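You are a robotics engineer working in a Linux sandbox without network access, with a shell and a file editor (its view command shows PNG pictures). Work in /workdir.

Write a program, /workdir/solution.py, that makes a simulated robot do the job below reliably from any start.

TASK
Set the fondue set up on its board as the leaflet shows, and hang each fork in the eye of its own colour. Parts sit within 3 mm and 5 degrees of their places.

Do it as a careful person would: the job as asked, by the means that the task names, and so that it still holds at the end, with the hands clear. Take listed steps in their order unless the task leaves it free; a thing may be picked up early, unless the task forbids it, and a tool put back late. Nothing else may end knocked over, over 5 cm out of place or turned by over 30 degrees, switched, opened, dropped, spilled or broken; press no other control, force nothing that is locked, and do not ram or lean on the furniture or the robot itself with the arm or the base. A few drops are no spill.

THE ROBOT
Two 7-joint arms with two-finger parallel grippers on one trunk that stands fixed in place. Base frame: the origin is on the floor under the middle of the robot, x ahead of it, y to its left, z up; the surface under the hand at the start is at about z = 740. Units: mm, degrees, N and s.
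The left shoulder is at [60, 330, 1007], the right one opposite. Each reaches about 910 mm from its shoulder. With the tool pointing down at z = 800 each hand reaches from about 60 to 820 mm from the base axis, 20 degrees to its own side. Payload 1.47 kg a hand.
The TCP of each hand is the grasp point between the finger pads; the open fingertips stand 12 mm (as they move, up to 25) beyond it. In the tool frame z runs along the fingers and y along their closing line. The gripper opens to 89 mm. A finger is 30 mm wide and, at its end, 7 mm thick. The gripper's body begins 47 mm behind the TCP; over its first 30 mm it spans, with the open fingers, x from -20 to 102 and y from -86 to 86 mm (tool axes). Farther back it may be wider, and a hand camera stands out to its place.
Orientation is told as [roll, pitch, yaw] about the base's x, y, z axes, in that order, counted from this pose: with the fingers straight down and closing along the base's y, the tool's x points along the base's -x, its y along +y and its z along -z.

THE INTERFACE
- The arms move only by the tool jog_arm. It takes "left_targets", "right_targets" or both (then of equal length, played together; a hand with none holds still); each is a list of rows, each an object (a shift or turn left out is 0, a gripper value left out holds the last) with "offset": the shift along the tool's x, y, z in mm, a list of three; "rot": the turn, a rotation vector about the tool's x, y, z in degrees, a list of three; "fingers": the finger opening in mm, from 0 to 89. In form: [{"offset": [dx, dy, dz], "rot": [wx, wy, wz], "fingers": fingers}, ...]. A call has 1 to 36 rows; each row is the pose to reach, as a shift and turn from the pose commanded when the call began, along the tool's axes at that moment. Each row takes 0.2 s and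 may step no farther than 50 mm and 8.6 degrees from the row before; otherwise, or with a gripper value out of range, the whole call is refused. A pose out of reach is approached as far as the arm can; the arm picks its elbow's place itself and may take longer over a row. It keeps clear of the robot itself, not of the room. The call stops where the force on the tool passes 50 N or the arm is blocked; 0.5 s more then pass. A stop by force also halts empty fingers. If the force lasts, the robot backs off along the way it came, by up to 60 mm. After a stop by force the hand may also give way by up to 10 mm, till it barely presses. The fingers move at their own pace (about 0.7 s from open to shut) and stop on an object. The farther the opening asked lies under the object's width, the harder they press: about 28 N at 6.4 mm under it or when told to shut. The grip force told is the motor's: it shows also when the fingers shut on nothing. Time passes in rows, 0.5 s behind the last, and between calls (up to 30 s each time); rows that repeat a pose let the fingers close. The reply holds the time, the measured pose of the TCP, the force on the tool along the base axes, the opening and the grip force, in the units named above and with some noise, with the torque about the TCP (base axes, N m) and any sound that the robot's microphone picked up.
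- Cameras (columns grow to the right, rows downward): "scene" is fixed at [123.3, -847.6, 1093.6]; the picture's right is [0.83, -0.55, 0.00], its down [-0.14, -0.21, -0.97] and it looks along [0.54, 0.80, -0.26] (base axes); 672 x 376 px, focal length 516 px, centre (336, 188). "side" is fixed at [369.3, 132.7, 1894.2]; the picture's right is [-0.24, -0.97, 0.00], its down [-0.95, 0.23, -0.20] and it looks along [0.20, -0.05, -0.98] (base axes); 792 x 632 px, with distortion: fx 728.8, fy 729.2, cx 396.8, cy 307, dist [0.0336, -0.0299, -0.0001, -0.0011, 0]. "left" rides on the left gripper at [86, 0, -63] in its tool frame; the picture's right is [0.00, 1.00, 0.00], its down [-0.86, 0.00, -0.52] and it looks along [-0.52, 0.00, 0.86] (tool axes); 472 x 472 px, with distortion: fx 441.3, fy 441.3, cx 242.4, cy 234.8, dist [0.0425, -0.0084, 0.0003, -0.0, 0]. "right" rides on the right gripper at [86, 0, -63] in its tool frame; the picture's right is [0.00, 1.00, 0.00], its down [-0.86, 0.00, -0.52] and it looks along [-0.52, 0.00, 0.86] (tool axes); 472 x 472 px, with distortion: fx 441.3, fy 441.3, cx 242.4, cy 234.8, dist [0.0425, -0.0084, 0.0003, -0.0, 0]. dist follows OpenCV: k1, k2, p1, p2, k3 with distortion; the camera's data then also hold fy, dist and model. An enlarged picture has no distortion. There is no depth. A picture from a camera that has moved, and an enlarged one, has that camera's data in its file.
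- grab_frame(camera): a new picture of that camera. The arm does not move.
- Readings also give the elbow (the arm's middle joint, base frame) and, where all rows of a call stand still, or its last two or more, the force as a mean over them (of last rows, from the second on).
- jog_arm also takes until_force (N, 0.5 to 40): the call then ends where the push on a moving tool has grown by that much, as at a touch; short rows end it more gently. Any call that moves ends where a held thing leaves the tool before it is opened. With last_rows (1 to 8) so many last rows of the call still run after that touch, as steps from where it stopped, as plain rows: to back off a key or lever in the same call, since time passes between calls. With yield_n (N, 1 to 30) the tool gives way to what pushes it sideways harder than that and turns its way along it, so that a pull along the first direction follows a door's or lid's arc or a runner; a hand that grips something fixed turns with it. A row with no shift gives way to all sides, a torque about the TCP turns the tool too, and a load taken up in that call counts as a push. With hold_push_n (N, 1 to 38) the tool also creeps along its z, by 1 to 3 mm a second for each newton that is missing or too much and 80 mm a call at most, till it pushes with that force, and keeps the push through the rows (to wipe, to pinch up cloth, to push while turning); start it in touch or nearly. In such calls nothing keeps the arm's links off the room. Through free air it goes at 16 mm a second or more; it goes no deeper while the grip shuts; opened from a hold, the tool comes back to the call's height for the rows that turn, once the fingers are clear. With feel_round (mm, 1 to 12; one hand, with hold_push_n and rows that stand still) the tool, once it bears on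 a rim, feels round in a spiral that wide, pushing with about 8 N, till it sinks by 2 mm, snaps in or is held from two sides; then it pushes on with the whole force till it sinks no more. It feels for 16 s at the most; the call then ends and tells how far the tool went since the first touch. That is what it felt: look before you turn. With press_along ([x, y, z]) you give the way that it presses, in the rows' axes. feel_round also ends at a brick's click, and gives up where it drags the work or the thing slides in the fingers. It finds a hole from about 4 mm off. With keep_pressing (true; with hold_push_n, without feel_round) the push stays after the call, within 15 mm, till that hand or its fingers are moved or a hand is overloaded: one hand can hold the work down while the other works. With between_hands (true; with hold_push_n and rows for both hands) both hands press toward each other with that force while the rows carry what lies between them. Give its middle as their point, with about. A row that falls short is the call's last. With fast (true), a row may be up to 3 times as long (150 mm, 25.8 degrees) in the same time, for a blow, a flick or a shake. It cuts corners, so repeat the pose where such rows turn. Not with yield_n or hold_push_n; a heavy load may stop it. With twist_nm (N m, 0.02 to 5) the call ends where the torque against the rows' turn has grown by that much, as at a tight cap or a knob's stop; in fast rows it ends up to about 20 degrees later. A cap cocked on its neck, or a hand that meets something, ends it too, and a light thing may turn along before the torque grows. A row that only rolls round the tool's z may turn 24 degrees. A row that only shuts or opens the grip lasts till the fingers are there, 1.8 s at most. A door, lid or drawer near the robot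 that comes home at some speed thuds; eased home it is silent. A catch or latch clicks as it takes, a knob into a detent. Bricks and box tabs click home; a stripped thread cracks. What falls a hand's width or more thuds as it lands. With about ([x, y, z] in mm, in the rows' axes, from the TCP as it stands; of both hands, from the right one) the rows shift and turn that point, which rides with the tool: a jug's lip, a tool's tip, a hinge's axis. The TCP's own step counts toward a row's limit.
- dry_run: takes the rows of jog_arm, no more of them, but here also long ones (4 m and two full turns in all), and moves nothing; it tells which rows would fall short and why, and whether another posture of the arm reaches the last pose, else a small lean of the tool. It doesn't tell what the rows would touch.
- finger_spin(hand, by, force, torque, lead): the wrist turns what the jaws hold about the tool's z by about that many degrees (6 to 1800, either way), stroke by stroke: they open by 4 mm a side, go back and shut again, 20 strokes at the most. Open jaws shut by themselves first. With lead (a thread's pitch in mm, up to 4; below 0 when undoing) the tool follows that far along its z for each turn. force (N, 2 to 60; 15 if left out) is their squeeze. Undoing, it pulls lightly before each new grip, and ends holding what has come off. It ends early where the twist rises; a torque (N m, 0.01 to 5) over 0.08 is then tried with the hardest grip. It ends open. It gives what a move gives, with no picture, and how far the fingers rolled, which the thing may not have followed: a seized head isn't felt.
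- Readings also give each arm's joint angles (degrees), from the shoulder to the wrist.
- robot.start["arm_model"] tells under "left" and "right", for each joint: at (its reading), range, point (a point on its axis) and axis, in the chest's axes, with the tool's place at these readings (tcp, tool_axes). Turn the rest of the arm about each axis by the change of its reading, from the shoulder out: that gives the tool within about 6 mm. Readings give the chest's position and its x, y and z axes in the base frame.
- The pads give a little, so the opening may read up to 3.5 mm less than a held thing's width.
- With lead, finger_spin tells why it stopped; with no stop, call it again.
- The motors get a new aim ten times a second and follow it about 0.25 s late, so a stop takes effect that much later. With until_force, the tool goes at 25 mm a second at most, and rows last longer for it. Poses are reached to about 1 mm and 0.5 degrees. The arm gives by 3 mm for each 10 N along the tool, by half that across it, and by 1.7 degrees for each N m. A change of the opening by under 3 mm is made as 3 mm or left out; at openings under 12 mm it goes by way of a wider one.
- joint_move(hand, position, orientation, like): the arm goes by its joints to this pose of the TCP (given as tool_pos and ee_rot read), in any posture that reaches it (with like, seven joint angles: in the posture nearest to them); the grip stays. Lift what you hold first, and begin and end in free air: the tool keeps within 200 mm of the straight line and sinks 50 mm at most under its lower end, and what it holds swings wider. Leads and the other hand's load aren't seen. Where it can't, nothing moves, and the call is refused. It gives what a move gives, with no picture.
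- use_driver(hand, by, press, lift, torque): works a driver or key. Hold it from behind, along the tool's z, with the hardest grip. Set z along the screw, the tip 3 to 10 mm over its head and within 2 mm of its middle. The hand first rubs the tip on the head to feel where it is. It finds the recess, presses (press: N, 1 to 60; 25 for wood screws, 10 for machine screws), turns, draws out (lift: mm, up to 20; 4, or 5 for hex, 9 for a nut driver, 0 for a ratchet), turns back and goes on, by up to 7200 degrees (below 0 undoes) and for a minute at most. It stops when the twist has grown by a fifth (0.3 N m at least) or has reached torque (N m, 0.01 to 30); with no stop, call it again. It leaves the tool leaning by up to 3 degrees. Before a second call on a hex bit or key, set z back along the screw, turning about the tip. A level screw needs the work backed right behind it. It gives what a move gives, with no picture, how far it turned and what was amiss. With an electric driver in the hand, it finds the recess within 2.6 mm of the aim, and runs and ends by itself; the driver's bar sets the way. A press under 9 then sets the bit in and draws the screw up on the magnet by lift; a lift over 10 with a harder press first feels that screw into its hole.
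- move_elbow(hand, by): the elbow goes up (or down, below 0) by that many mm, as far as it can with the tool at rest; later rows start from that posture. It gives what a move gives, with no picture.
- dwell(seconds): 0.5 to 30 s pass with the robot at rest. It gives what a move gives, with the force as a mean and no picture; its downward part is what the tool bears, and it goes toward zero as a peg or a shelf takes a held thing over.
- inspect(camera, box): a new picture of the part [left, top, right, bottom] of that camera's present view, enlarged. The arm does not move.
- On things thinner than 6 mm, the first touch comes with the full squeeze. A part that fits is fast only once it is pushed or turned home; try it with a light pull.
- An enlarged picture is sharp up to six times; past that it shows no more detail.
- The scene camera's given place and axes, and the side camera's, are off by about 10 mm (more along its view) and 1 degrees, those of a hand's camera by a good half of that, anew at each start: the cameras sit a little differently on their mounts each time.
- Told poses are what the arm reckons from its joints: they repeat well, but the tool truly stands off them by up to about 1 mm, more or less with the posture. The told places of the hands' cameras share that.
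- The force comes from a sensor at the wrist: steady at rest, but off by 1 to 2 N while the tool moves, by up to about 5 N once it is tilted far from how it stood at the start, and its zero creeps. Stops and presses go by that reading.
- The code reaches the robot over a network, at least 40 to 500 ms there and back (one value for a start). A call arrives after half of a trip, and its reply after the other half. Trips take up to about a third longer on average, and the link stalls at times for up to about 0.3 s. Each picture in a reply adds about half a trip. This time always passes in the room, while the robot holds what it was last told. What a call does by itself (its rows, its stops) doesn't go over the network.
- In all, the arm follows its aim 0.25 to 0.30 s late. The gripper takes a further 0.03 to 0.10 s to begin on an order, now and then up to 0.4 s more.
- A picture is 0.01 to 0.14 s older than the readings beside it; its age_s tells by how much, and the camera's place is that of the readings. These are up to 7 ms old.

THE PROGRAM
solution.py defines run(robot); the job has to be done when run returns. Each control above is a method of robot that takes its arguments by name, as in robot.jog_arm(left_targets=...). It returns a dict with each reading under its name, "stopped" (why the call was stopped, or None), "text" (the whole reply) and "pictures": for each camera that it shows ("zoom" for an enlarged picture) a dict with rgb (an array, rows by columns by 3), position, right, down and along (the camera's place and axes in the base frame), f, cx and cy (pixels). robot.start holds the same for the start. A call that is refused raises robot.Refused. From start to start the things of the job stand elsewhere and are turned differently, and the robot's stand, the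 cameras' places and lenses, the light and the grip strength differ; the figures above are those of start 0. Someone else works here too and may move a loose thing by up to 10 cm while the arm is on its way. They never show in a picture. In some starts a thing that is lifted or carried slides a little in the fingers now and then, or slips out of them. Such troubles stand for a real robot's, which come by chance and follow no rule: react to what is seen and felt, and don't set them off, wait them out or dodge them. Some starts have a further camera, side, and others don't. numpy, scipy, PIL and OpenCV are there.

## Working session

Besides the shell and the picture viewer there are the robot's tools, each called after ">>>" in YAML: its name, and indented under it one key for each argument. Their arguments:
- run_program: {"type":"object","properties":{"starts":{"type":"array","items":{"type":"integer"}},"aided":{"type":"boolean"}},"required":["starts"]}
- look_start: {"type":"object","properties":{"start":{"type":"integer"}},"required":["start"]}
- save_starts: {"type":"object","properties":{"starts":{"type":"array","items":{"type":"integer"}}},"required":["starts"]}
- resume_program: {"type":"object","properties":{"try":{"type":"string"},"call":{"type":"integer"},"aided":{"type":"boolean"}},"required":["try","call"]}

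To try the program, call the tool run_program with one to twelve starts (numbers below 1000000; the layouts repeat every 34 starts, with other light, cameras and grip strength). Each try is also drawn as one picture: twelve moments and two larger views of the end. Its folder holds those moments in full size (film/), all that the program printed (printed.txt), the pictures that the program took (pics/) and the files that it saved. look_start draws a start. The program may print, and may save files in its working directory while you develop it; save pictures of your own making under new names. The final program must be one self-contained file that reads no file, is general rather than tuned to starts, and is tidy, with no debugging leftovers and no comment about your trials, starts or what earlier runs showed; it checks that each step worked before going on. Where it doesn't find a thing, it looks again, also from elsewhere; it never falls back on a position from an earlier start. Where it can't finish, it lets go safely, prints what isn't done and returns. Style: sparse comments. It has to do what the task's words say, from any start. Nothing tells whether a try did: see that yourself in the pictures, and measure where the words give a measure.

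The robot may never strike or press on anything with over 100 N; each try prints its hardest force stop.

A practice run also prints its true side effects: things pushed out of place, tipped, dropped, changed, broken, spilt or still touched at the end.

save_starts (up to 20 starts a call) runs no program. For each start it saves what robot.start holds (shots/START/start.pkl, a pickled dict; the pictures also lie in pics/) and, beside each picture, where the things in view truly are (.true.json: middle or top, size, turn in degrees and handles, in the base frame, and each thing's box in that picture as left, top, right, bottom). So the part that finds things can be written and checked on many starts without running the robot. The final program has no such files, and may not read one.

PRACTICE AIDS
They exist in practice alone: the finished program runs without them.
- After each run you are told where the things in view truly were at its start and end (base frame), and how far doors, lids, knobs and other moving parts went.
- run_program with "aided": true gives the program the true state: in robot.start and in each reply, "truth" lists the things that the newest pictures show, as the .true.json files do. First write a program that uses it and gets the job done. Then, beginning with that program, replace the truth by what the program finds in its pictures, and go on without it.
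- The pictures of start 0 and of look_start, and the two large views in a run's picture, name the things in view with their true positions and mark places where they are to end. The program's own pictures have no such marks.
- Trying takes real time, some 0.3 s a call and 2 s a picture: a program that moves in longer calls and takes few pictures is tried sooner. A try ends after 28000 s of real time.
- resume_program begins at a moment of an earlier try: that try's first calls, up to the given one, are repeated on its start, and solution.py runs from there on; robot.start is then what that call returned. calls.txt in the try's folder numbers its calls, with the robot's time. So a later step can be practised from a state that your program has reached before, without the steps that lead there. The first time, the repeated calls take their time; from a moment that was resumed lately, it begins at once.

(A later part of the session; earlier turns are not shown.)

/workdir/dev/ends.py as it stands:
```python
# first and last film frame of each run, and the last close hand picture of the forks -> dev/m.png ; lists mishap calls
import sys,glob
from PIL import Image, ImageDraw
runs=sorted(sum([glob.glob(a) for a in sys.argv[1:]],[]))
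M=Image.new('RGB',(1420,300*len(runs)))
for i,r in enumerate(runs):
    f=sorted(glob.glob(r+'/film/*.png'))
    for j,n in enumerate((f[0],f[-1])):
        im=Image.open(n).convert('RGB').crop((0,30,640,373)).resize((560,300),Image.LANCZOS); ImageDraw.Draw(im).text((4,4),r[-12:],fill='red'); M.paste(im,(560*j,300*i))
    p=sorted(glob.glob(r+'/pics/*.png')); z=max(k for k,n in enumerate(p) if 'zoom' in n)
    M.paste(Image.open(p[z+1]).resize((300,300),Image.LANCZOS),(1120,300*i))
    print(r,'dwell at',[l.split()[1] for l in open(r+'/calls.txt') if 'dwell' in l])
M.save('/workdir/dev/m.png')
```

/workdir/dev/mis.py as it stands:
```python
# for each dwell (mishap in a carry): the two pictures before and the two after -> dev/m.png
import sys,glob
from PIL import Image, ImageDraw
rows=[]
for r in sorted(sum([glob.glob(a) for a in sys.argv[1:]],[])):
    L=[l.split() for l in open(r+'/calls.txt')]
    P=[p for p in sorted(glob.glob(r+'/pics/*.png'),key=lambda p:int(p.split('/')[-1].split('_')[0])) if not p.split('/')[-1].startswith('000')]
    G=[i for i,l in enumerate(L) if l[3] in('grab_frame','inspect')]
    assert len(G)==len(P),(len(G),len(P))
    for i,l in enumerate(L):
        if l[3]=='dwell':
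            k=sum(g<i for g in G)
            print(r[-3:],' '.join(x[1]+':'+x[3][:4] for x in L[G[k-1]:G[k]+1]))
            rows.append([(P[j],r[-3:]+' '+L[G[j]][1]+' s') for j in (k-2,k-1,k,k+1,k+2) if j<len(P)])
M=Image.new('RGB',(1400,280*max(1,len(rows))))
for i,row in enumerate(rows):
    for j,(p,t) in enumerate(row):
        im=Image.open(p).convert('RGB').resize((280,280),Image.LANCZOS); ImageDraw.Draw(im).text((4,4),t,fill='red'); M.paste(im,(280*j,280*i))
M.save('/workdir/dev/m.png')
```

View /workdir/dev/m.png

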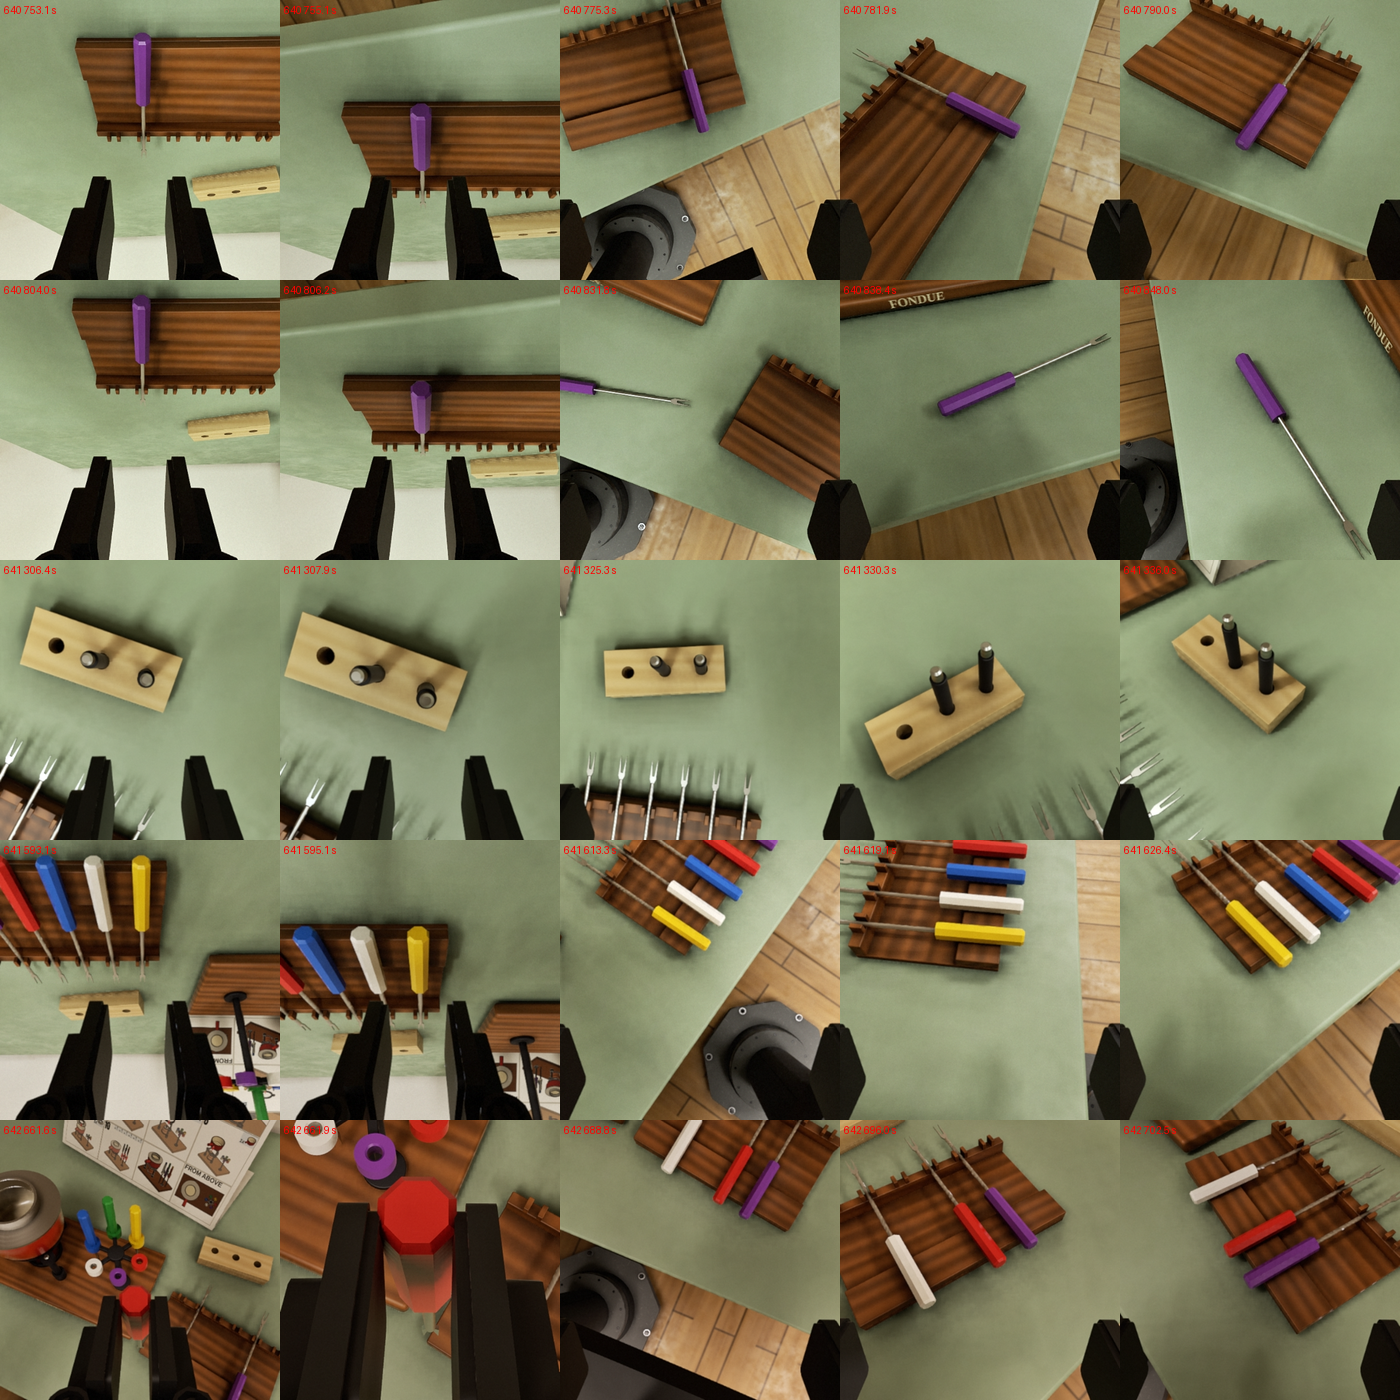

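>>> run_program:
  starts: [645,646,749,750,751,752]

```text
start 645: the program ran to its end; ended at 1048 s after 571 calls; force stops 0; side effects: none; picture: runs/048_start645/film.png
truly, at the start (base frame, mm): fondue board middle [671.0, 44.0, 812.0], turned -93.0 degrees; stove leg middle [741.0, -190.0, 785.0], turned -90.0 degrees; stove leg middle [741.0, -230.0, 785.0], turned -90.0 degrees; stove leg middle [741.0, -270.0, 785.0], turned -90.0 degrees; burner bowl middle [512.0, 179.0, 753.0], turned -60.0 degrees; fuel tin middle [437.0, -253.0, 756.0], turned -127.0 degrees; burner cover middle [464.0, -26.0, 747.0], turned 69.0 degrees; burner snuffer middle [649.0, -411.0, 752.0], turned 4.0 degrees; stove ring middle [528.0, 337.0, 756.0], turned -89.0 degrees; fondue pot middle [704.0, 521.0, 775.0], turned -105.0 degrees; splash guard middle [756.0, 324.0, 753.0], turned -84.0 degrees; red fondue fork middle [590.0, -277.0, 761.0], turned -82.0 degrees; yellow fondue fork middle [577.0, -176.0, 761.0], turned -82.0 degrees; green fondue fork middle [599.0, -345.0, 761.0], turned -82.0 degrees; blue fondue fork middle [586.0, -244.0, 761.0], turned -82.0 degrees; white fondue fork middle [581.0, -210.0, 761.0], turned -82.0 degrees
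truly, at the end (base frame, mm): fondue board middle [722.0, 83.0, 812.0], turned -93.0 degrees; stove leg middle [787.0, 142.0, 800.0], turned -67.0 degrees; stove leg middle [691.0, 93.0, 800.0], turned -46.0 degrees; stove leg middle [697.0, 200.0, 800.0], turned -56.0 degrees; burner bowl middle [725.0, 145.0, 773.0], turned -27.0 degrees; fuel tin middle [726.0, 144.0, 780.0], turned -86.0 degrees; burner cover middle [726.0, 144.0, 793.0], turned 95.0 degrees; burner snuffer middle [726.0, 145.0, 806.0], turned 53.0 degrees; stove ring middle [720.0, 137.0, 834.0], turned 147.0 degrees; fondue pot middle [695.0, 145.0, 865.0], turned -92.0 degrees; splash guard middle [726.0, 144.0, 902.0], turned -99.0 degrees; red fondue fork middle [716.0, -53.0, 862.0], turned 98.0 degrees; yellow fondue fork middle [748.0, -35.0, 862.0], turned 128.0 degrees; green fondue fork middle [750.0, 0.0, 862.0], turned 101.0 degrees; blue fondue fork middle [720.0, 20.0, 862.0], turned 133.0 degrees; white fondue fork middle [687.0, 3.0, 862.0], turned 133.0 degrees
The fondue set is up.

start 646: the program ran to its end; ended at 830 s after 457 calls; force stops 0; side effects: none; picture: runs/048_start646/film.png
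truly, at the start (base frame, mm): fondue board middle [680.0, -10.0, 812.0], turned -87.0 degrees; stove leg middle [733.0, -222.0, 785.0], turned -72.0 degrees; stove leg middle [745.0, -260.0, 785.0], turned -72.0 degrees; stove leg middle [757.0, -298.0, 785.0], turned -72.0 degrees; burner bowl middle [453.0, 136.0, 753.0], turned -83.0 degrees; fuel tin middle [519.0, -90.0, 756.0], turned 99.0 degrees; burner cover middle [447.0, 3.0, 747.0], turned -14.0 degrees; burner snuffer middle [751.0, -472.0, 752.0], turned 34.0 degrees; stove ring middle [484.0, 261.0, 756.0], turned -94.0 degrees; fondue pot middle [589.0, 451.0, 775.0], turned -74.0 degrees; splash guard middle [694.0, 250.0, 753.0], turned -104.0 degrees; red fondue fork middle [531.0, -314.0, 761.0], turned -93.0 degrees; yellow fondue fork middle [537.0, -213.0, 761.0], turned -93.0 degrees; green fondue fork middle [528.0, -382.0, 761.0], turned -93.0 degrees; blue fondue fork middle [533.0, -280.0, 761.0], turned -93.0 degrees; white fondue fork middle [535.0, -247.0, 761.0], turned -93.0 degrees
truly, at the end (base frame, mm): fondue board middle [680.0, -10.0, 812.0], turned -87.0 degrees; stove leg middle [643.0, 104.0, 800.0], turned -75.0 degrees; stove leg middle [649.0, -3.0, 800.0], turned -79.0 degrees; stove leg middle [738.0, 56.0, 800.0], turned -75.0 degrees; burner bowl middle [677.0, 51.0, 773.0], turned -21.0 degrees; fuel tin middle [677.0, 51.0, 780.0], turned 118.0 degrees; burner cover middle [677.0, 51.0, 793.0], turned 2.0 degrees; burner snuffer middle [676.0, 52.0, 806.0], turned 107.0 degrees; stove ring middle [687.0, 53.0, 834.0], turned -87.0 degrees; fondue pot middle [647.0, 50.0, 864.0], turned -86.0 degrees; splash guard middle [676.0, 51.0, 901.0], turned -121.0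 degrees; red fondue fork middle [688.0, -146.0, 862.0], turned 91.0 degrees; yellow fondue fork middle [718.0, -127.0, 862.0], turned 123.0 degrees; green fondue fork middle [716.0, -91.0, 862.0], turned 95.0 degrees; blue fondue fork middle [684.0, -75.0, 862.0], turned 127.0 degrees; white fondue fork middle [653.0, -94.0, 862.0], turned 112.0 degrees
The fondue set is up.

start 749: the program ran to its end; ended at 1251 s after 613 calls; force stops 0; side effects: none; picture: runs/048_start749/film.png
truly, at the start (base frame, mm): fondue board middle [547.0, 43.0, 812.0], turned -92.0 degrees; stove leg middle [618.0, -180.0, 785.0], turned -63.0 degrees; stove leg middle [636.0, -216.0, 785.0], turned -63.0 degrees; stove leg middle [654.0, -252.0, 785.0], turned -63.0 degrees; burner bowl middle [338.0, 67.0, 753.0], turned 159.0 degrees; fuel tin middle [316.0, -130.0, 756.0], turned 5.0 degrees; burner cover middle [380.0, -40.0, 747.0], turned 74.0 degrees; burner snuffer middle [648.0, -346.0, 752.0], turned 32.0 degrees; stove ring middle [457.0, 346.0, 756.0], turned -77.0 degrees; fondue pot middle [575.0, 557.0, 775.0], turned -168.0 degrees; splash guard middle [677.0, 342.0, 753.0], turned -12.0 degrees; red fondue fork middle [451.0, -312.0, 761.0], turned -102.0 degrees; yellow fondue fork middle [473.0, -212.0, 761.0], turned -102.0 degrees; green fondue fork middle [437.0, -378.0, 761.0], turned -102.0 degrees; blue fondue fork middle [459.0, -279.0, 761.0], turned -102.0 degrees; white fondue fork middle [466.0, -245.0, 761.0], turned -102.0 degrees
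truly, at the end (base frame, mm): fondue board middle [547.0, 43.0, 812.0], turned -92.0 degrees; stove leg middle [610.0, 104.0, 800.0], turned -40.0 degrees; stove leg middle [519.0, 159.0, 800.0], turned -28.0 degrees; stove leg middle [516.0, 52.0, 800.0], turned -105.0 degrees; burner bowl middle [549.0, 105.0, 773.0], turned 177.0 degrees; fuel tin middle [550.0, 104.0, 780.0], turned 45.0 degrees; burner cover middle [549.0, 105.0, 793.0], turned 38.0 degrees; burner snuffer middle [549.0, 106.0, 806.0], turned 138.0 degrees; stove ring middle [558.0, 105.0, 834.0], turned -91.0 degrees; fondue pot middle [517.0, 105.0, 864.0], turned -91.0 degrees; splash guard middle [549.0, 104.0, 901.0], turned -38.0 degrees; red fondue fork middle [544.0, -92.0, 862.0], turned 116.0 degrees; yellow fondue fork middle [576.0, -75.0, 862.0], turned 131.0 degrees; green fondue fork middle [577.0, -40.0, 862.0], turned 119.0 degrees; blue fondue fork middle [546.0, -21.0, 862.0], turned 107.0 degrees; white fondue fork middle [514.0, -38.0, 862.0], turned 123.0 degrees
The fondue set is up.

start 750: the program ran to its end; ended at 799 s after 473 calls; force stops 0; side effects: none; picture: runs/048_start750/film.png
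truly, at the start (base frame, mm): fondue board middle [679.0, -60.0, 812.0], turned -87.0 degrees; stove leg middle [758.0, -285.0, 785.0], turned -94.0 degrees; stove leg middle [755.0, -325.0, 785.0], turned -94.0 degrees; stove leg middle [752.0, -365.0, 785.0], turned -94.0 degrees; burner bowl middle [400.0, -62.0, 753.0], turned 59.0 degrees; fuel tin middle [491.0, 8.0, 756.0], turned 99.0 degrees; burner cover middle [524.0, -126.0, 747.0], turned -2.0 degrees; burner snuffer middle [671.0, -505.0, 752.0], turned -142.0 degrees; stove ring middle [504.0, 207.0, 756.0], turned -54.0 degrees; fondue pot middle [688.0, 434.0, 775.0], turned 173.0 degrees; splash guard middle [683.0, 213.0, 753.0], turned -92.0 degrees; red fondue fork middle [523.0, -403.0, 761.0], turned -87.0 degrees; yellow fondue fork middle [518.0, -301.0, 761.0], turned -87.0 degrees; green fondue fork middle [526.0, -471.0, 761.0], turned -87.0 degrees; blue fondue fork middle [521.0, -369.0, 761.0], turned -87.0 degrees; white fondue fork middle [519.0, -335.0, 761.0], turned -87.0 degrees
truly, at the end (base frame, mm): fondue board middle [679.0, -60.0, 812.0], turned -87.0 degrees; stove leg middle [647.0, -53.0, 800.0], turned -133.0 degrees; stove leg middle [641.0, 54.0, 800.0], turned -62.0 degrees; stove leg middle [737.0, 5.0, 800.0], turned -66.0 degrees; burner bowl middle [675.0, 1.0, 773.0], turned 80.0 degrees; fuel tin middle [677.0, 1.0, 780.0], turned 108.0 degrees; burner cover middle [677.0, 1.0, 793.0], turned -15.0 degrees; burner snuffer middle [676.0, 1.0, 806.0], turned -64.0 degrees; stove ring middle [685.0, 3.0, 834.0], turned -87.0 degrees; fondue pot middle [646.0, 0.0, 865.0], turned -86.0 degrees; splash guard middle [677.0, 1.0, 901.0], turned -110.0 degrees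; red fondue fork middle [688.0, -195.0, 862.0], turned 87.0 degrees; yellow fondue fork middle [719.0, -175.0, 862.0], turned 88.0 degrees; green fondue fork middle [716.0, -140.0, 862.0], turned 91.0 degrees; blue fondue fork middle [685.0, -124.0, 862.0], turned 108.0 degrees; white fondue fork middle [655.0, -143.0, 862.0], turned 108.0 degrees
The fondue set is up.

start 751: the program ran to its end; ended at 934 s after 498 calls; force stops 0; side effects: none; picture: runs/048_start751/film.png
truly, at the start (base frame, mm): fondue board middle [660.0, -50.0, 812.0], turned -90.0 degrees; stove leg middle [722.0, -305.0, 785.0], turned -96.0 degrees; stove leg middle [717.0, -345.0, 785.0], turned -96.0 degrees; stove leg middle [713.0, -384.0, 785.0], turned -96.0 degrees; burner bowl middle [495.0, -41.0, 753.0], turned 170.0 degrees; fuel tin middle [455.0, -179.0, 756.0], turned -111.0 degrees; burner cover middle [495.0, 59.0, 747.0], turned -7.0 degrees; burner snuffer middle [749.0, -563.0, 752.0], turned 147.0 degrees; stove ring middle [484.0, 214.0, 756.0], turned -88.0 degrees; fondue pot middle [641.0, 409.0, 775.0], turned 96.0 degrees; splash guard middle [709.0, 235.0, 753.0], turned -86.0 degrees; red fondue fork middle [556.0, -360.0, 761.0], turned -102.0 degrees; yellow fondue fork middle [577.0, -260.0, 761.0], turned -102.0 degrees; green fondue fork middle [541.0, -426.0, 761.0], turned -102.0 degrees; blue fondue fork middle [563.0, -327.0, 761.0], turned -102.0 degrees; white fondue fork middle [570.0, -294.0, 761.0], turned -102.0 degrees
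truly, at the end (base frame, mm): fondue board middle [712.0, -74.0, 812.0], turned -92.0 degrees; stove leg middle [685.0, 43.0, 800.0], turned -98.0 degrees; stove leg middle [682.0, -65.0, 800.0], turned -102.0 degrees; stove leg middle [776.0, -14.0, 800.0], turned -68.0 degrees; burner bowl middle [714.0, -13.0, 773.0], turned -176.0 degrees; fuel tin middle [715.0, -13.0, 780.0], turned -86.0 degrees; burner cover middle [715.0, -12.0, 793.0], turned -3.0 degrees; burner snuffer middle [714.0, -11.0, 806.0], turned -138.0 degrees; stove ring middle [724.0, -12.0, 834.0], turned -92.0 degrees; fondue pot middle [682.0, -12.0, 864.0], turned -92.0 degrees; splash guard middle [714.0, -12.0, 901.0], turned -105.0 degrees; red fondue fork middle [708.0, -209.0, 862.0], turned 116.0 degrees; yellow fondue fork middle [740.0, -192.0, 862.0], turned 116.0 degrees; green fondue fork middle [741.0, -156.0, 862.0], turned 119.0 degrees; blue fondue fork middle [711.0, -137.0, 862.0], turned 106.0 degrees; white fondue fork middle [679.0, -155.0, 862.0], turned 121.0 degrees
The fondue set is up.

start 752: the program ran to its end; ended at 885 s after 518 calls; force stops 0; side effects: none; picture: runs/048_start752/film.png
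truly, at the start (base frame, mm): fondue board middle [572.0, 97.0, 812.0], turned -91.0 degrees; stove leg middle [653.0, -138.0, 785.0], turned -77.0 degrees; stove leg middle [661.0, -177.0, 785.0], turned -77.0 degrees; stove leg middle [670.0, -216.0, 785.0], turned -77.0 degrees; burner bowl middle [387.0, 148.0, 753.0], turned -118.0 degrees; fuel tin middle [375.0, 1.0, 756.0], turned 94.0 degrees; burner cover middle [333.0, -143.0, 747.0], turned 39.0 degrees; burner snuffer middle [457.0, -409.0, 752.0], turned 133.0 degrees; stove ring middle [367.0, 350.0, 756.0], turned -91.0 degrees; fondue pot middle [501.0, 582.0, 775.0], turned 126.0 degrees; splash guard middle [577.0, 375.0, 753.0], turned -95.0 degrees; red fondue fork middle [509.0, -221.0, 761.0], turned -84.0 degrees; yellow fondue fork middle [499.0, -119.0, 761.0], turned -84.0 degrees; green fondue fork middle [516.0, -288.0, 761.0], turned -84.0 degrees; blue fondue fork middle [506.0, -187.0, 761.0], turned -84.0 degrees; white fondue fork middle [502.0, -153.0, 761.0], turned -84.0 degrees
truly, at the end (base frame, mm): fondue board middle [572.0, 97.0, 812.0], turned -91.0 degrees; stove leg middle [635.0, 157.0, 800.0], turned -56.0 degrees; stove leg middle [543.0, 213.0, 800.0], turned -51.0 degrees; stove leg middle [541.0, 106.0, 800.0], turned -90.0 degrees; burner bowl middle [573.0, 159.0, 773.0], turned -108.0 degrees; fuel tin middle [574.0, 158.0, 780.0], turned 123.0 degrees; burner cover middle [573.0, 158.0, 793.0], turned 51.0 degrees; burner snuffer middle [573.0, 159.0, 806.0], turned -172.0 degrees; stove ring middle [583.0, 158.0, 834.0], turned -91.0 degrees; fondue pot middle [542.0, 158.0, 864.0], turned -91.0 degrees; splash guard middle [573.0, 159.0, 901.0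], turned -118.0 degrees; red fondue fork middle [571.0, -39.0, 862.0], turned 54.0 degrees; yellow fondue fork middle [602.0, -22.0, 862.0], turned 87.0 degrees; green fondue fork middle [602.0, 14.0, 862.0], turned 45.0 degrees; blue fondue fork middle [571.0, 33.0, 862.0], turned 60.0 degrees; white fondue fork middle [540.0, 15.0, 862.0], turned 57.0 degrees
The fondue set is up.
```

```bash
cd /workdir && python dev/ends.py 'runs/048*'; cp dev/m.png dev/m_ends.png; python dev/mis.py 'runs/048*'; cp dev/m.png dev/m_mis.png; cat dev/chk.py | head -40; ls runs/048_start645; cat runs/048_start645/printed.txt
```

```text
runs/048_start645 dwell at ['149.3', '415.1', '516.5']
runs/048_start646 dwell at []
runs/048_start749 dwell at ['264.5', '320.5', '694.1']
runs/048_start750 dwell at []
runs/048_start751 dwell at ['149.9']
runs/048_start752 dwell at []
645 147.2:grab 149.3:dwel 153.8:jog_ 155.1:jog_ 159.7:jog_ 160.8:jog_ 163.1:jog_ 165.4:jog_ 167.1:join 168.2:jog_ 169.7:jog_ 169.9:grab
645 399.0:grab 400.5:jog_ 403.8:jog_ 404.9:jog_ 410.0:jog_ 413.4:jog_ 415.1:dwel 416.2:jog_ 418.8:jog_ 422.6:join 424.2:jog_ 425.7:jog_ 425.9:grab
645 507.2:grab 508.7:jog_ 512.0:jog_ 513.3:jog_ 514.9:jog_ 516.5:dwel 517.6:jog_ 520.4:jog_ 522.0:join 523.5:jog_ 525.0:jog_ 525.2:grab
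749 253.9:grab 255.7:jog_ 259.2:jog_ 260.6:jog_ 262.6:jog_ 264.5:dwel 265.8:jog_ 268.7:jog_ 271.0:join 272.7:jog_ 274.4:jog_ 274.7:grab
749 305.1:grab 306.8:jog_ 310.2:jog_ 311.5:jog_ 316.8:jog_ 318.6:jog_ 320.5:dwel 321.8:jog_ 324.9:jog_ 327.4:join 329.9:join 332.4:join 335.0:join 337.1:jog_ 338.8:jog_ 339.1:grab
749 684.0:grab 685.9:jog_ 689.4:jog_ 690.6:jog_ 692.2:jog_ 694.1:dwel 695.4:jog_ 698.3:jog_ 701.2:join 702.9:jog_ 704.6:jog_ 705.0:grab
751 147.8:grab 149.9:dwel 154.4:jog_ 155.8:jog_ 160.7:jog_ 161.8:jog_ 164.2:jog_ 166.5:jog_ 168.6:join 169.7:jog_ 171.2:jog_ 171.5:grab
# reads pasted end-truth? no: summarises out.txt of runs
import sys,glob,re
for r in sorted(glob.glob(sys.argv[1])):
    L=open(r+'/out.txt').read().split('\n')
    print(r[-14:],'slid',sum('SLID' in l for l in L),'setbacks',sum('SETBACK' in l for l in L),'examines',sum('examine' in l for l in L),'verifyF',[l.split('verify ')[1].split(' False')[0] for l in L if 'verify' in l and 'False' in l])
calls.txt
film
film.png
pics
printed.txt
solution.py
The fondue set is up.
```

View /workdir/dev/m_ends.png

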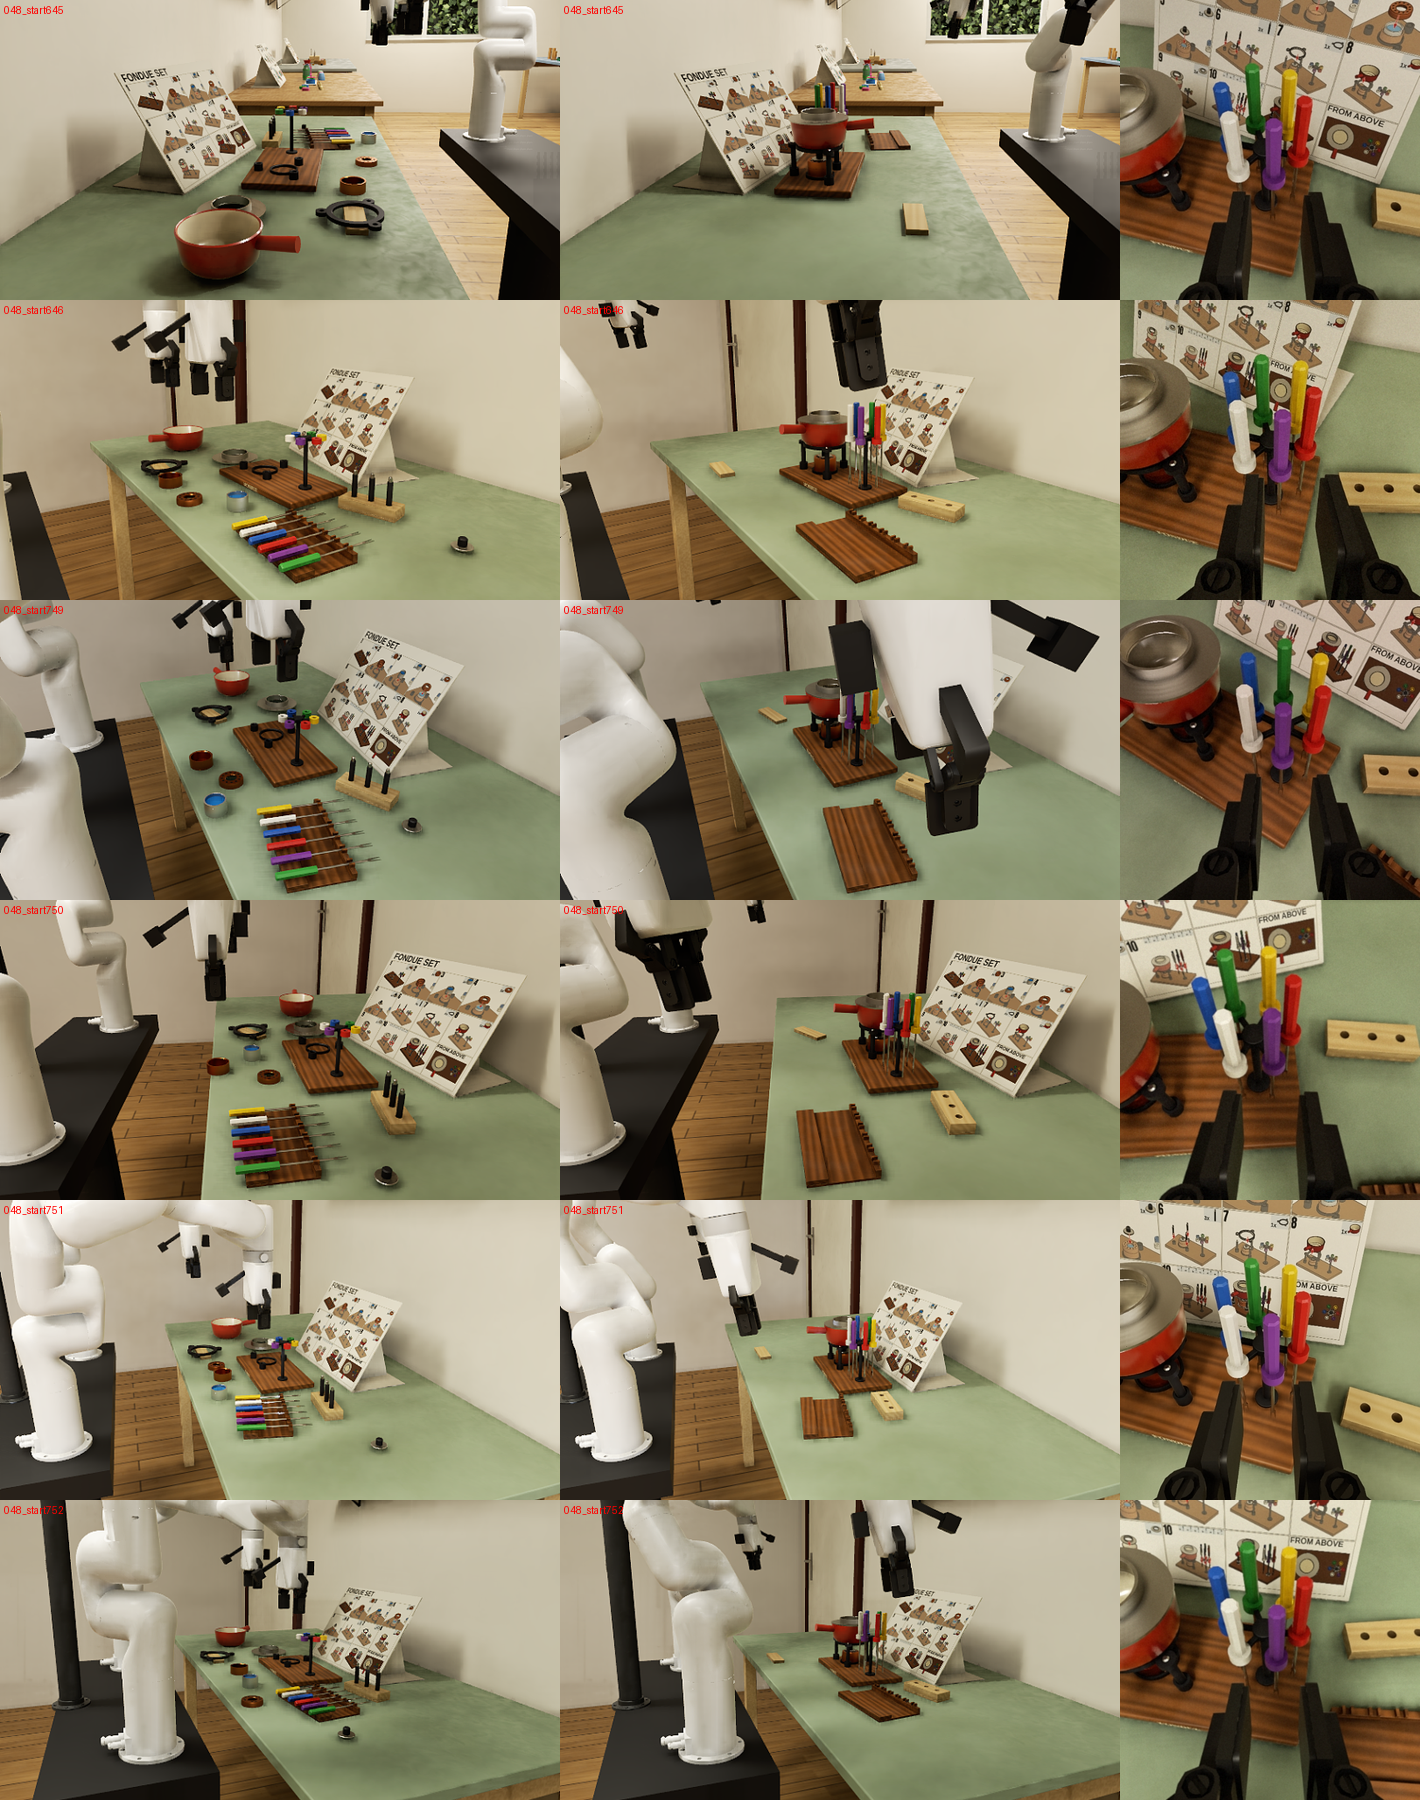

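View /workdir/dev/m_mis.png

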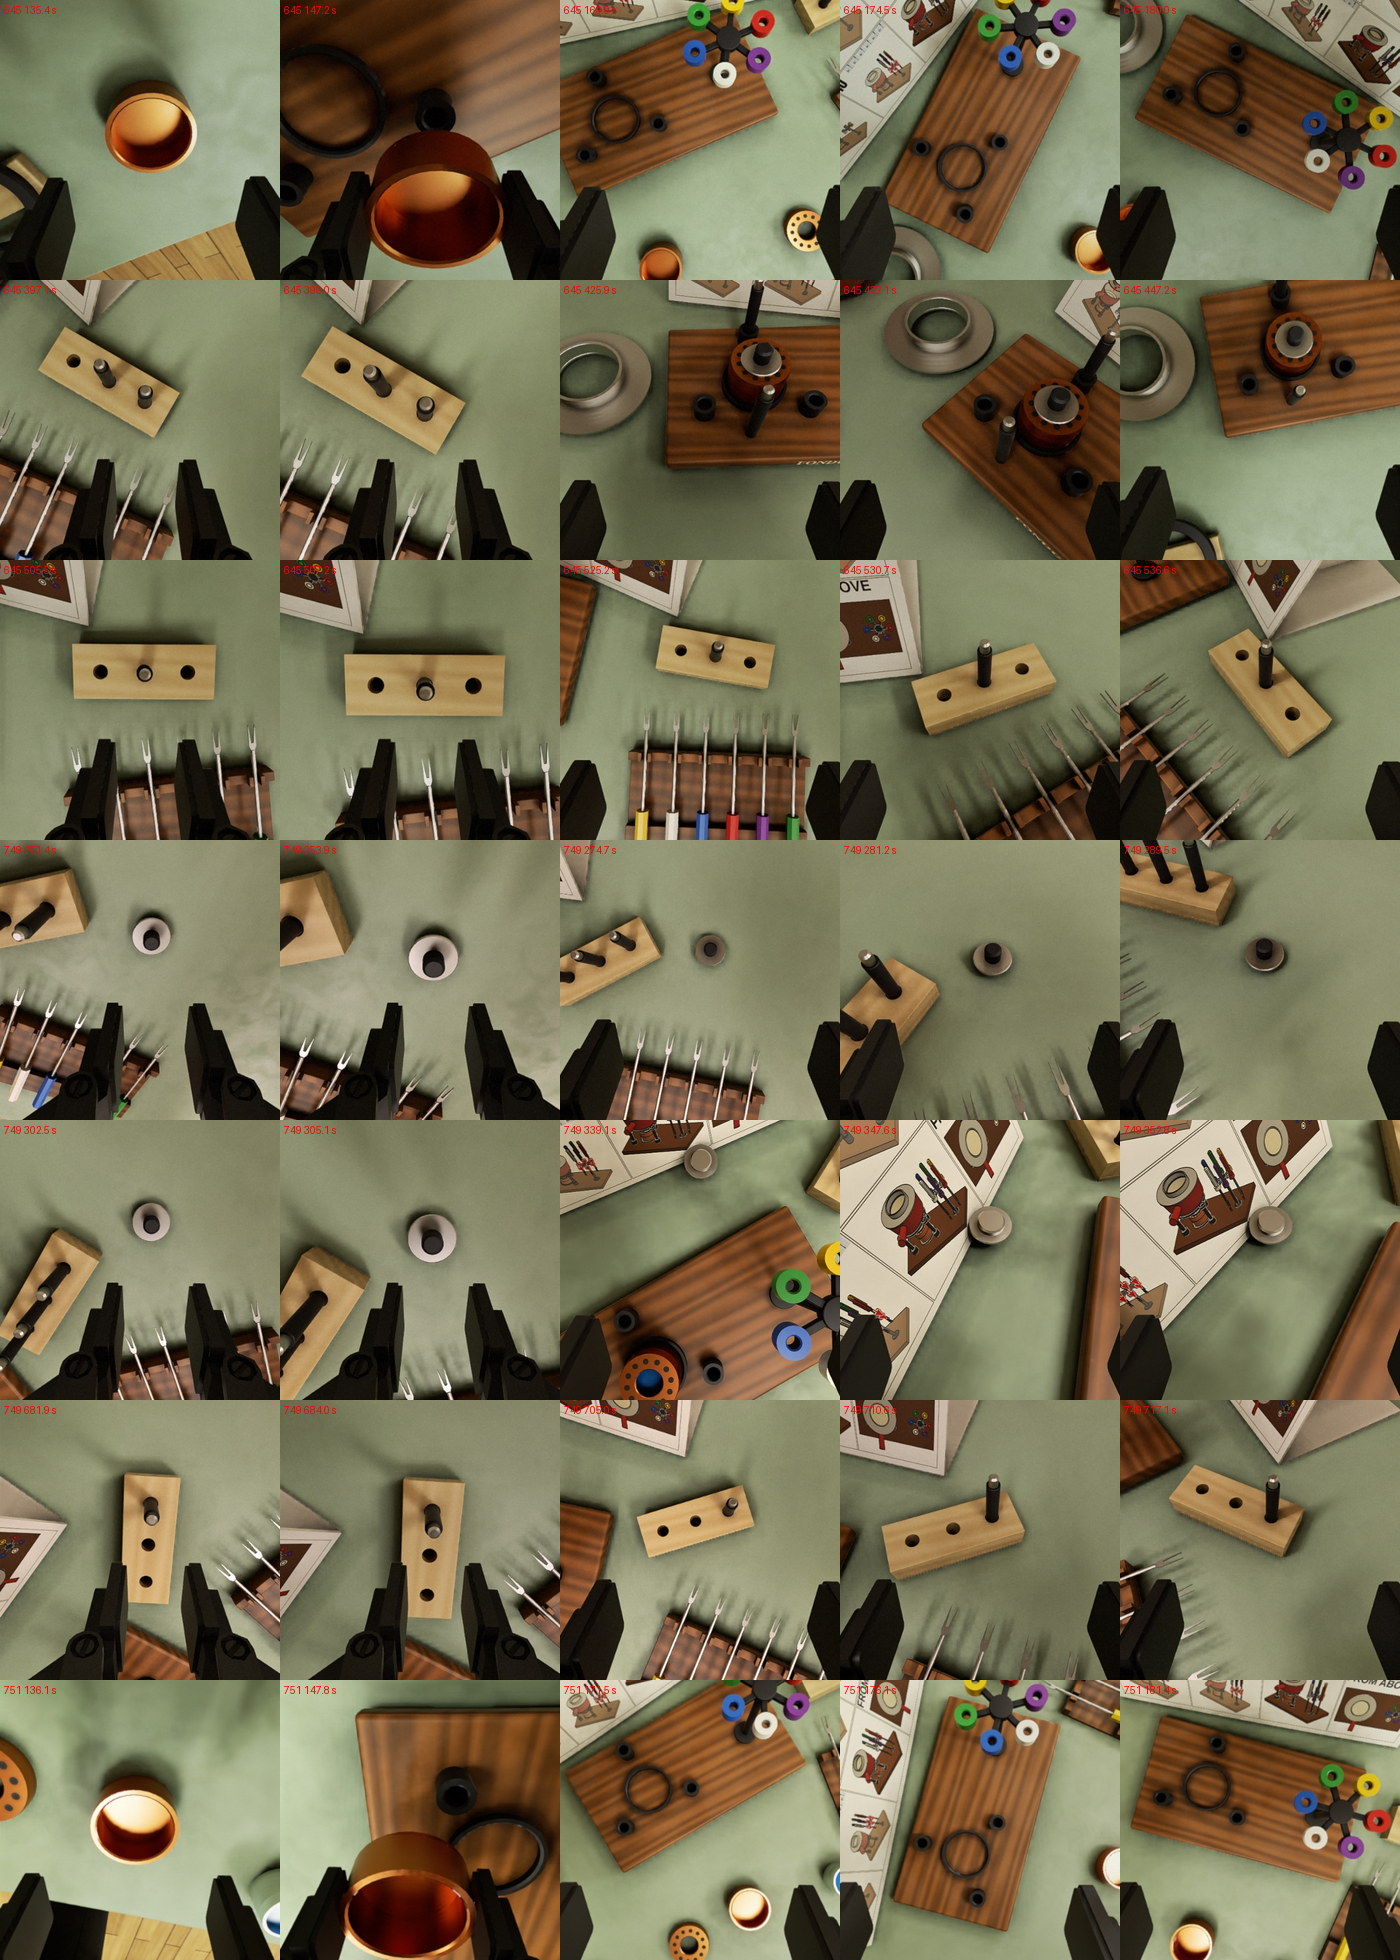

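```bash
cd /workdir && cat > dev/tol.py <<'E'
# told end states (whole mm / degrees): board x y yaw | legs | bowl tin cover snuffer | ring x y yaw | pot x y yaw | guard | red yellow green blue white [purple]
import sys,numpy as np
def R(a): a=np.radians(a); return np.array([[np.cos(a),-np.sin(a)],[np.sin(a),np.cos(a)]])
def sp(a,r): return R(a)@[r,0]
for line in open(sys.argv[1]):
    if not line.strip(): continue
    n,*g=[np.array(x.split(),float) for x in line.split('|')]
    b=g[0]; rel=lambda p:(np.reshape(p,(-1,2))-b[:2])@R(b[2]); st=np.array([-62,0]); w=lambda a,p:(a+p/2)%p-p/2
    legs=max(min(np.linalg.norm(p-st-sp(a,62)) for a in(90,210,330)) for p in rel(g[1]))
    burner=np.linalg.norm(rel(g[2])-st,axis=1).max()
    ring=np.linalg.norm(rel(g[3][:2])[0]-sp(g[3][2]-b[2]+90,9.7)-st); pot=np.linalg.norm(rel(g[4][:2])[0]-sp(g[4][2]-b[2]-90,30)-st)
    guard=np.linalg.norm(rel(g[5])[0]-st); forks=max(np.linalg.norm(p-[100,0]-sp(60*i,36)) for i,p in enumerate(rel(g[6])))
    print('%d legs %.1f burner %.1f ring %.1f/%d pot %.1f/%d guard %.1f forks %.1f'%(n[0],legs,burner,ring,w(g[3][2]-b[2],120),pot,w(g[4][2]-b[2],360),guard,forks))
E
cat > dev/end11.txt <<'E'
639|631 -9 -93|696 49 606 108 600 1|634 52 635 52 634 52 634 53|644 52 -93|604 53 -93|635 51|624 -145 657 -130 658 -93 628 -73 596 -89
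640|622 -107 -91|591 -98 594 10 686 -46|624 -45 625 -45 624 -45 624 -45|634 -45 -92|592 -46 -90|625 -45|619 -243 650 -225 652 -190 621 -171 589 -188
641|610 100 -90|672 162 579 108 579 216|610 162 610 162 610 162 611 162|620 162 -90|580 161 -90|610 162|610 -36 641 -17 641 17 611 35 579 18
642|507 -5 -90|476 4 476 111 569 57|507 57 507 57 508 57 507 58|517 58 -90|476 57 -90|508 57|508 -140 539 -122 537 -86 508 -69 476 -86
643|667 39 -87|630 153 635 47 726 105|664 101 664 101 664 101|673 102 -87|633 99 -86|665 101|675 -96 703 -78 703 -42 670 -24 639 -44 643 -81
644|535 0 -90|504 9 504 116 596 62|535 62 535 61 535 62 536 62|544 62 -90|503 61 -89|535 61|535 -136 566 -119 566 -82 535 -65 503 -81
645|722 83 -93|787 142 691 93 697 200|725 145 726 144 726 144 726 145|720 137 147|695 145 -92|726 144|716 -53 748 -35 750 0 720 20 687 3
646|680 -10 -87|643 104 649 -3 738 56|677 51 677 51 677 51 676 52|687 53 -87|647 50 -86|676 51|688 -146 718 -127 716 -91 684 -75 653 -94
749|547 43 -92|610 104 519 159 516 52|549 105 550 104 549 105 549 106|558 105 -91|517 105 -91|549 104|544 -92 576 -75 577 -40 546 -21 514 -38
750|679 -60 -87|647 -53 641 54 737 5|675 1 677 1 677 1 676 1|685 3 -87|646 0 -86|677 1|688 -195 719 -175 716 -140 685 -124 655 -143
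751|712 -74 -92|685 43 682 -65 776 -14|714 -13 715 -13 715 -12 714 -11|724 -12 -92|682 -12 -92|714 -12|708 -209 740 -192 741 -156 711 -137 679 -155
752|572 97 -91|635 157 543 213 541 106|573 159 574 158 573 158 573 159|583 158 -91|542 158 -91|573 159|571 -39 602 -22 602 14 571 33 540 15
E
python dev/tol.py dev/end11.txt
```

```text
639 legs 0.7 burner 1.2 ring 0.4/0 pot 1.5/0 guard 2.1 forks 1.9
640 legs 1.3 burner 1.9 ring 1.3/-1 pot 1.5/1 guard 1.9 forks 1.2
641 legs 0.3 burner 1.0 ring 0.3/0 pot 1.0/0 guard 0.0 forks 1.4
642 legs 0.7 burner 1.0 ring 1.0/0 pot 1.0/0 guard 1.0 forks 1.5
643 legs 1.5 burner 0.3 ring 0.7/0 pot 0.8/1 guard 1.2 forks 1.5
644 legs 1.0 burner 1.0 ring 0.7/0 pot 2.1/1 guard 1.0 forks 1.3
645 legs 0.5 burner 1.2 ring 0.2/0 pot 1.0/1 guard 1.2 forks 1.8
646 legs 1.1 burner 0.9 ring 0.8/0 pot 0.2/1 guard 1.2 forks 1.3
749 legs 1.6 burner 1.3 ring 0.9/1 pot 2.2/1 guard 1.0 forks 2.2
750 legs 1.0 burner 1.5 ring 0.7/0 pot 0.2/1 guard 1.5 forks 2.9
751 legs 0.8 burner 1.3 ring 0.4/0 pot 2.4/0 guard 0.2 forks 1.6
752 legs 0.9 burner 1.4 ring 0.9/0 pot 1.9/0 guard 0.1 forks 1.4
```

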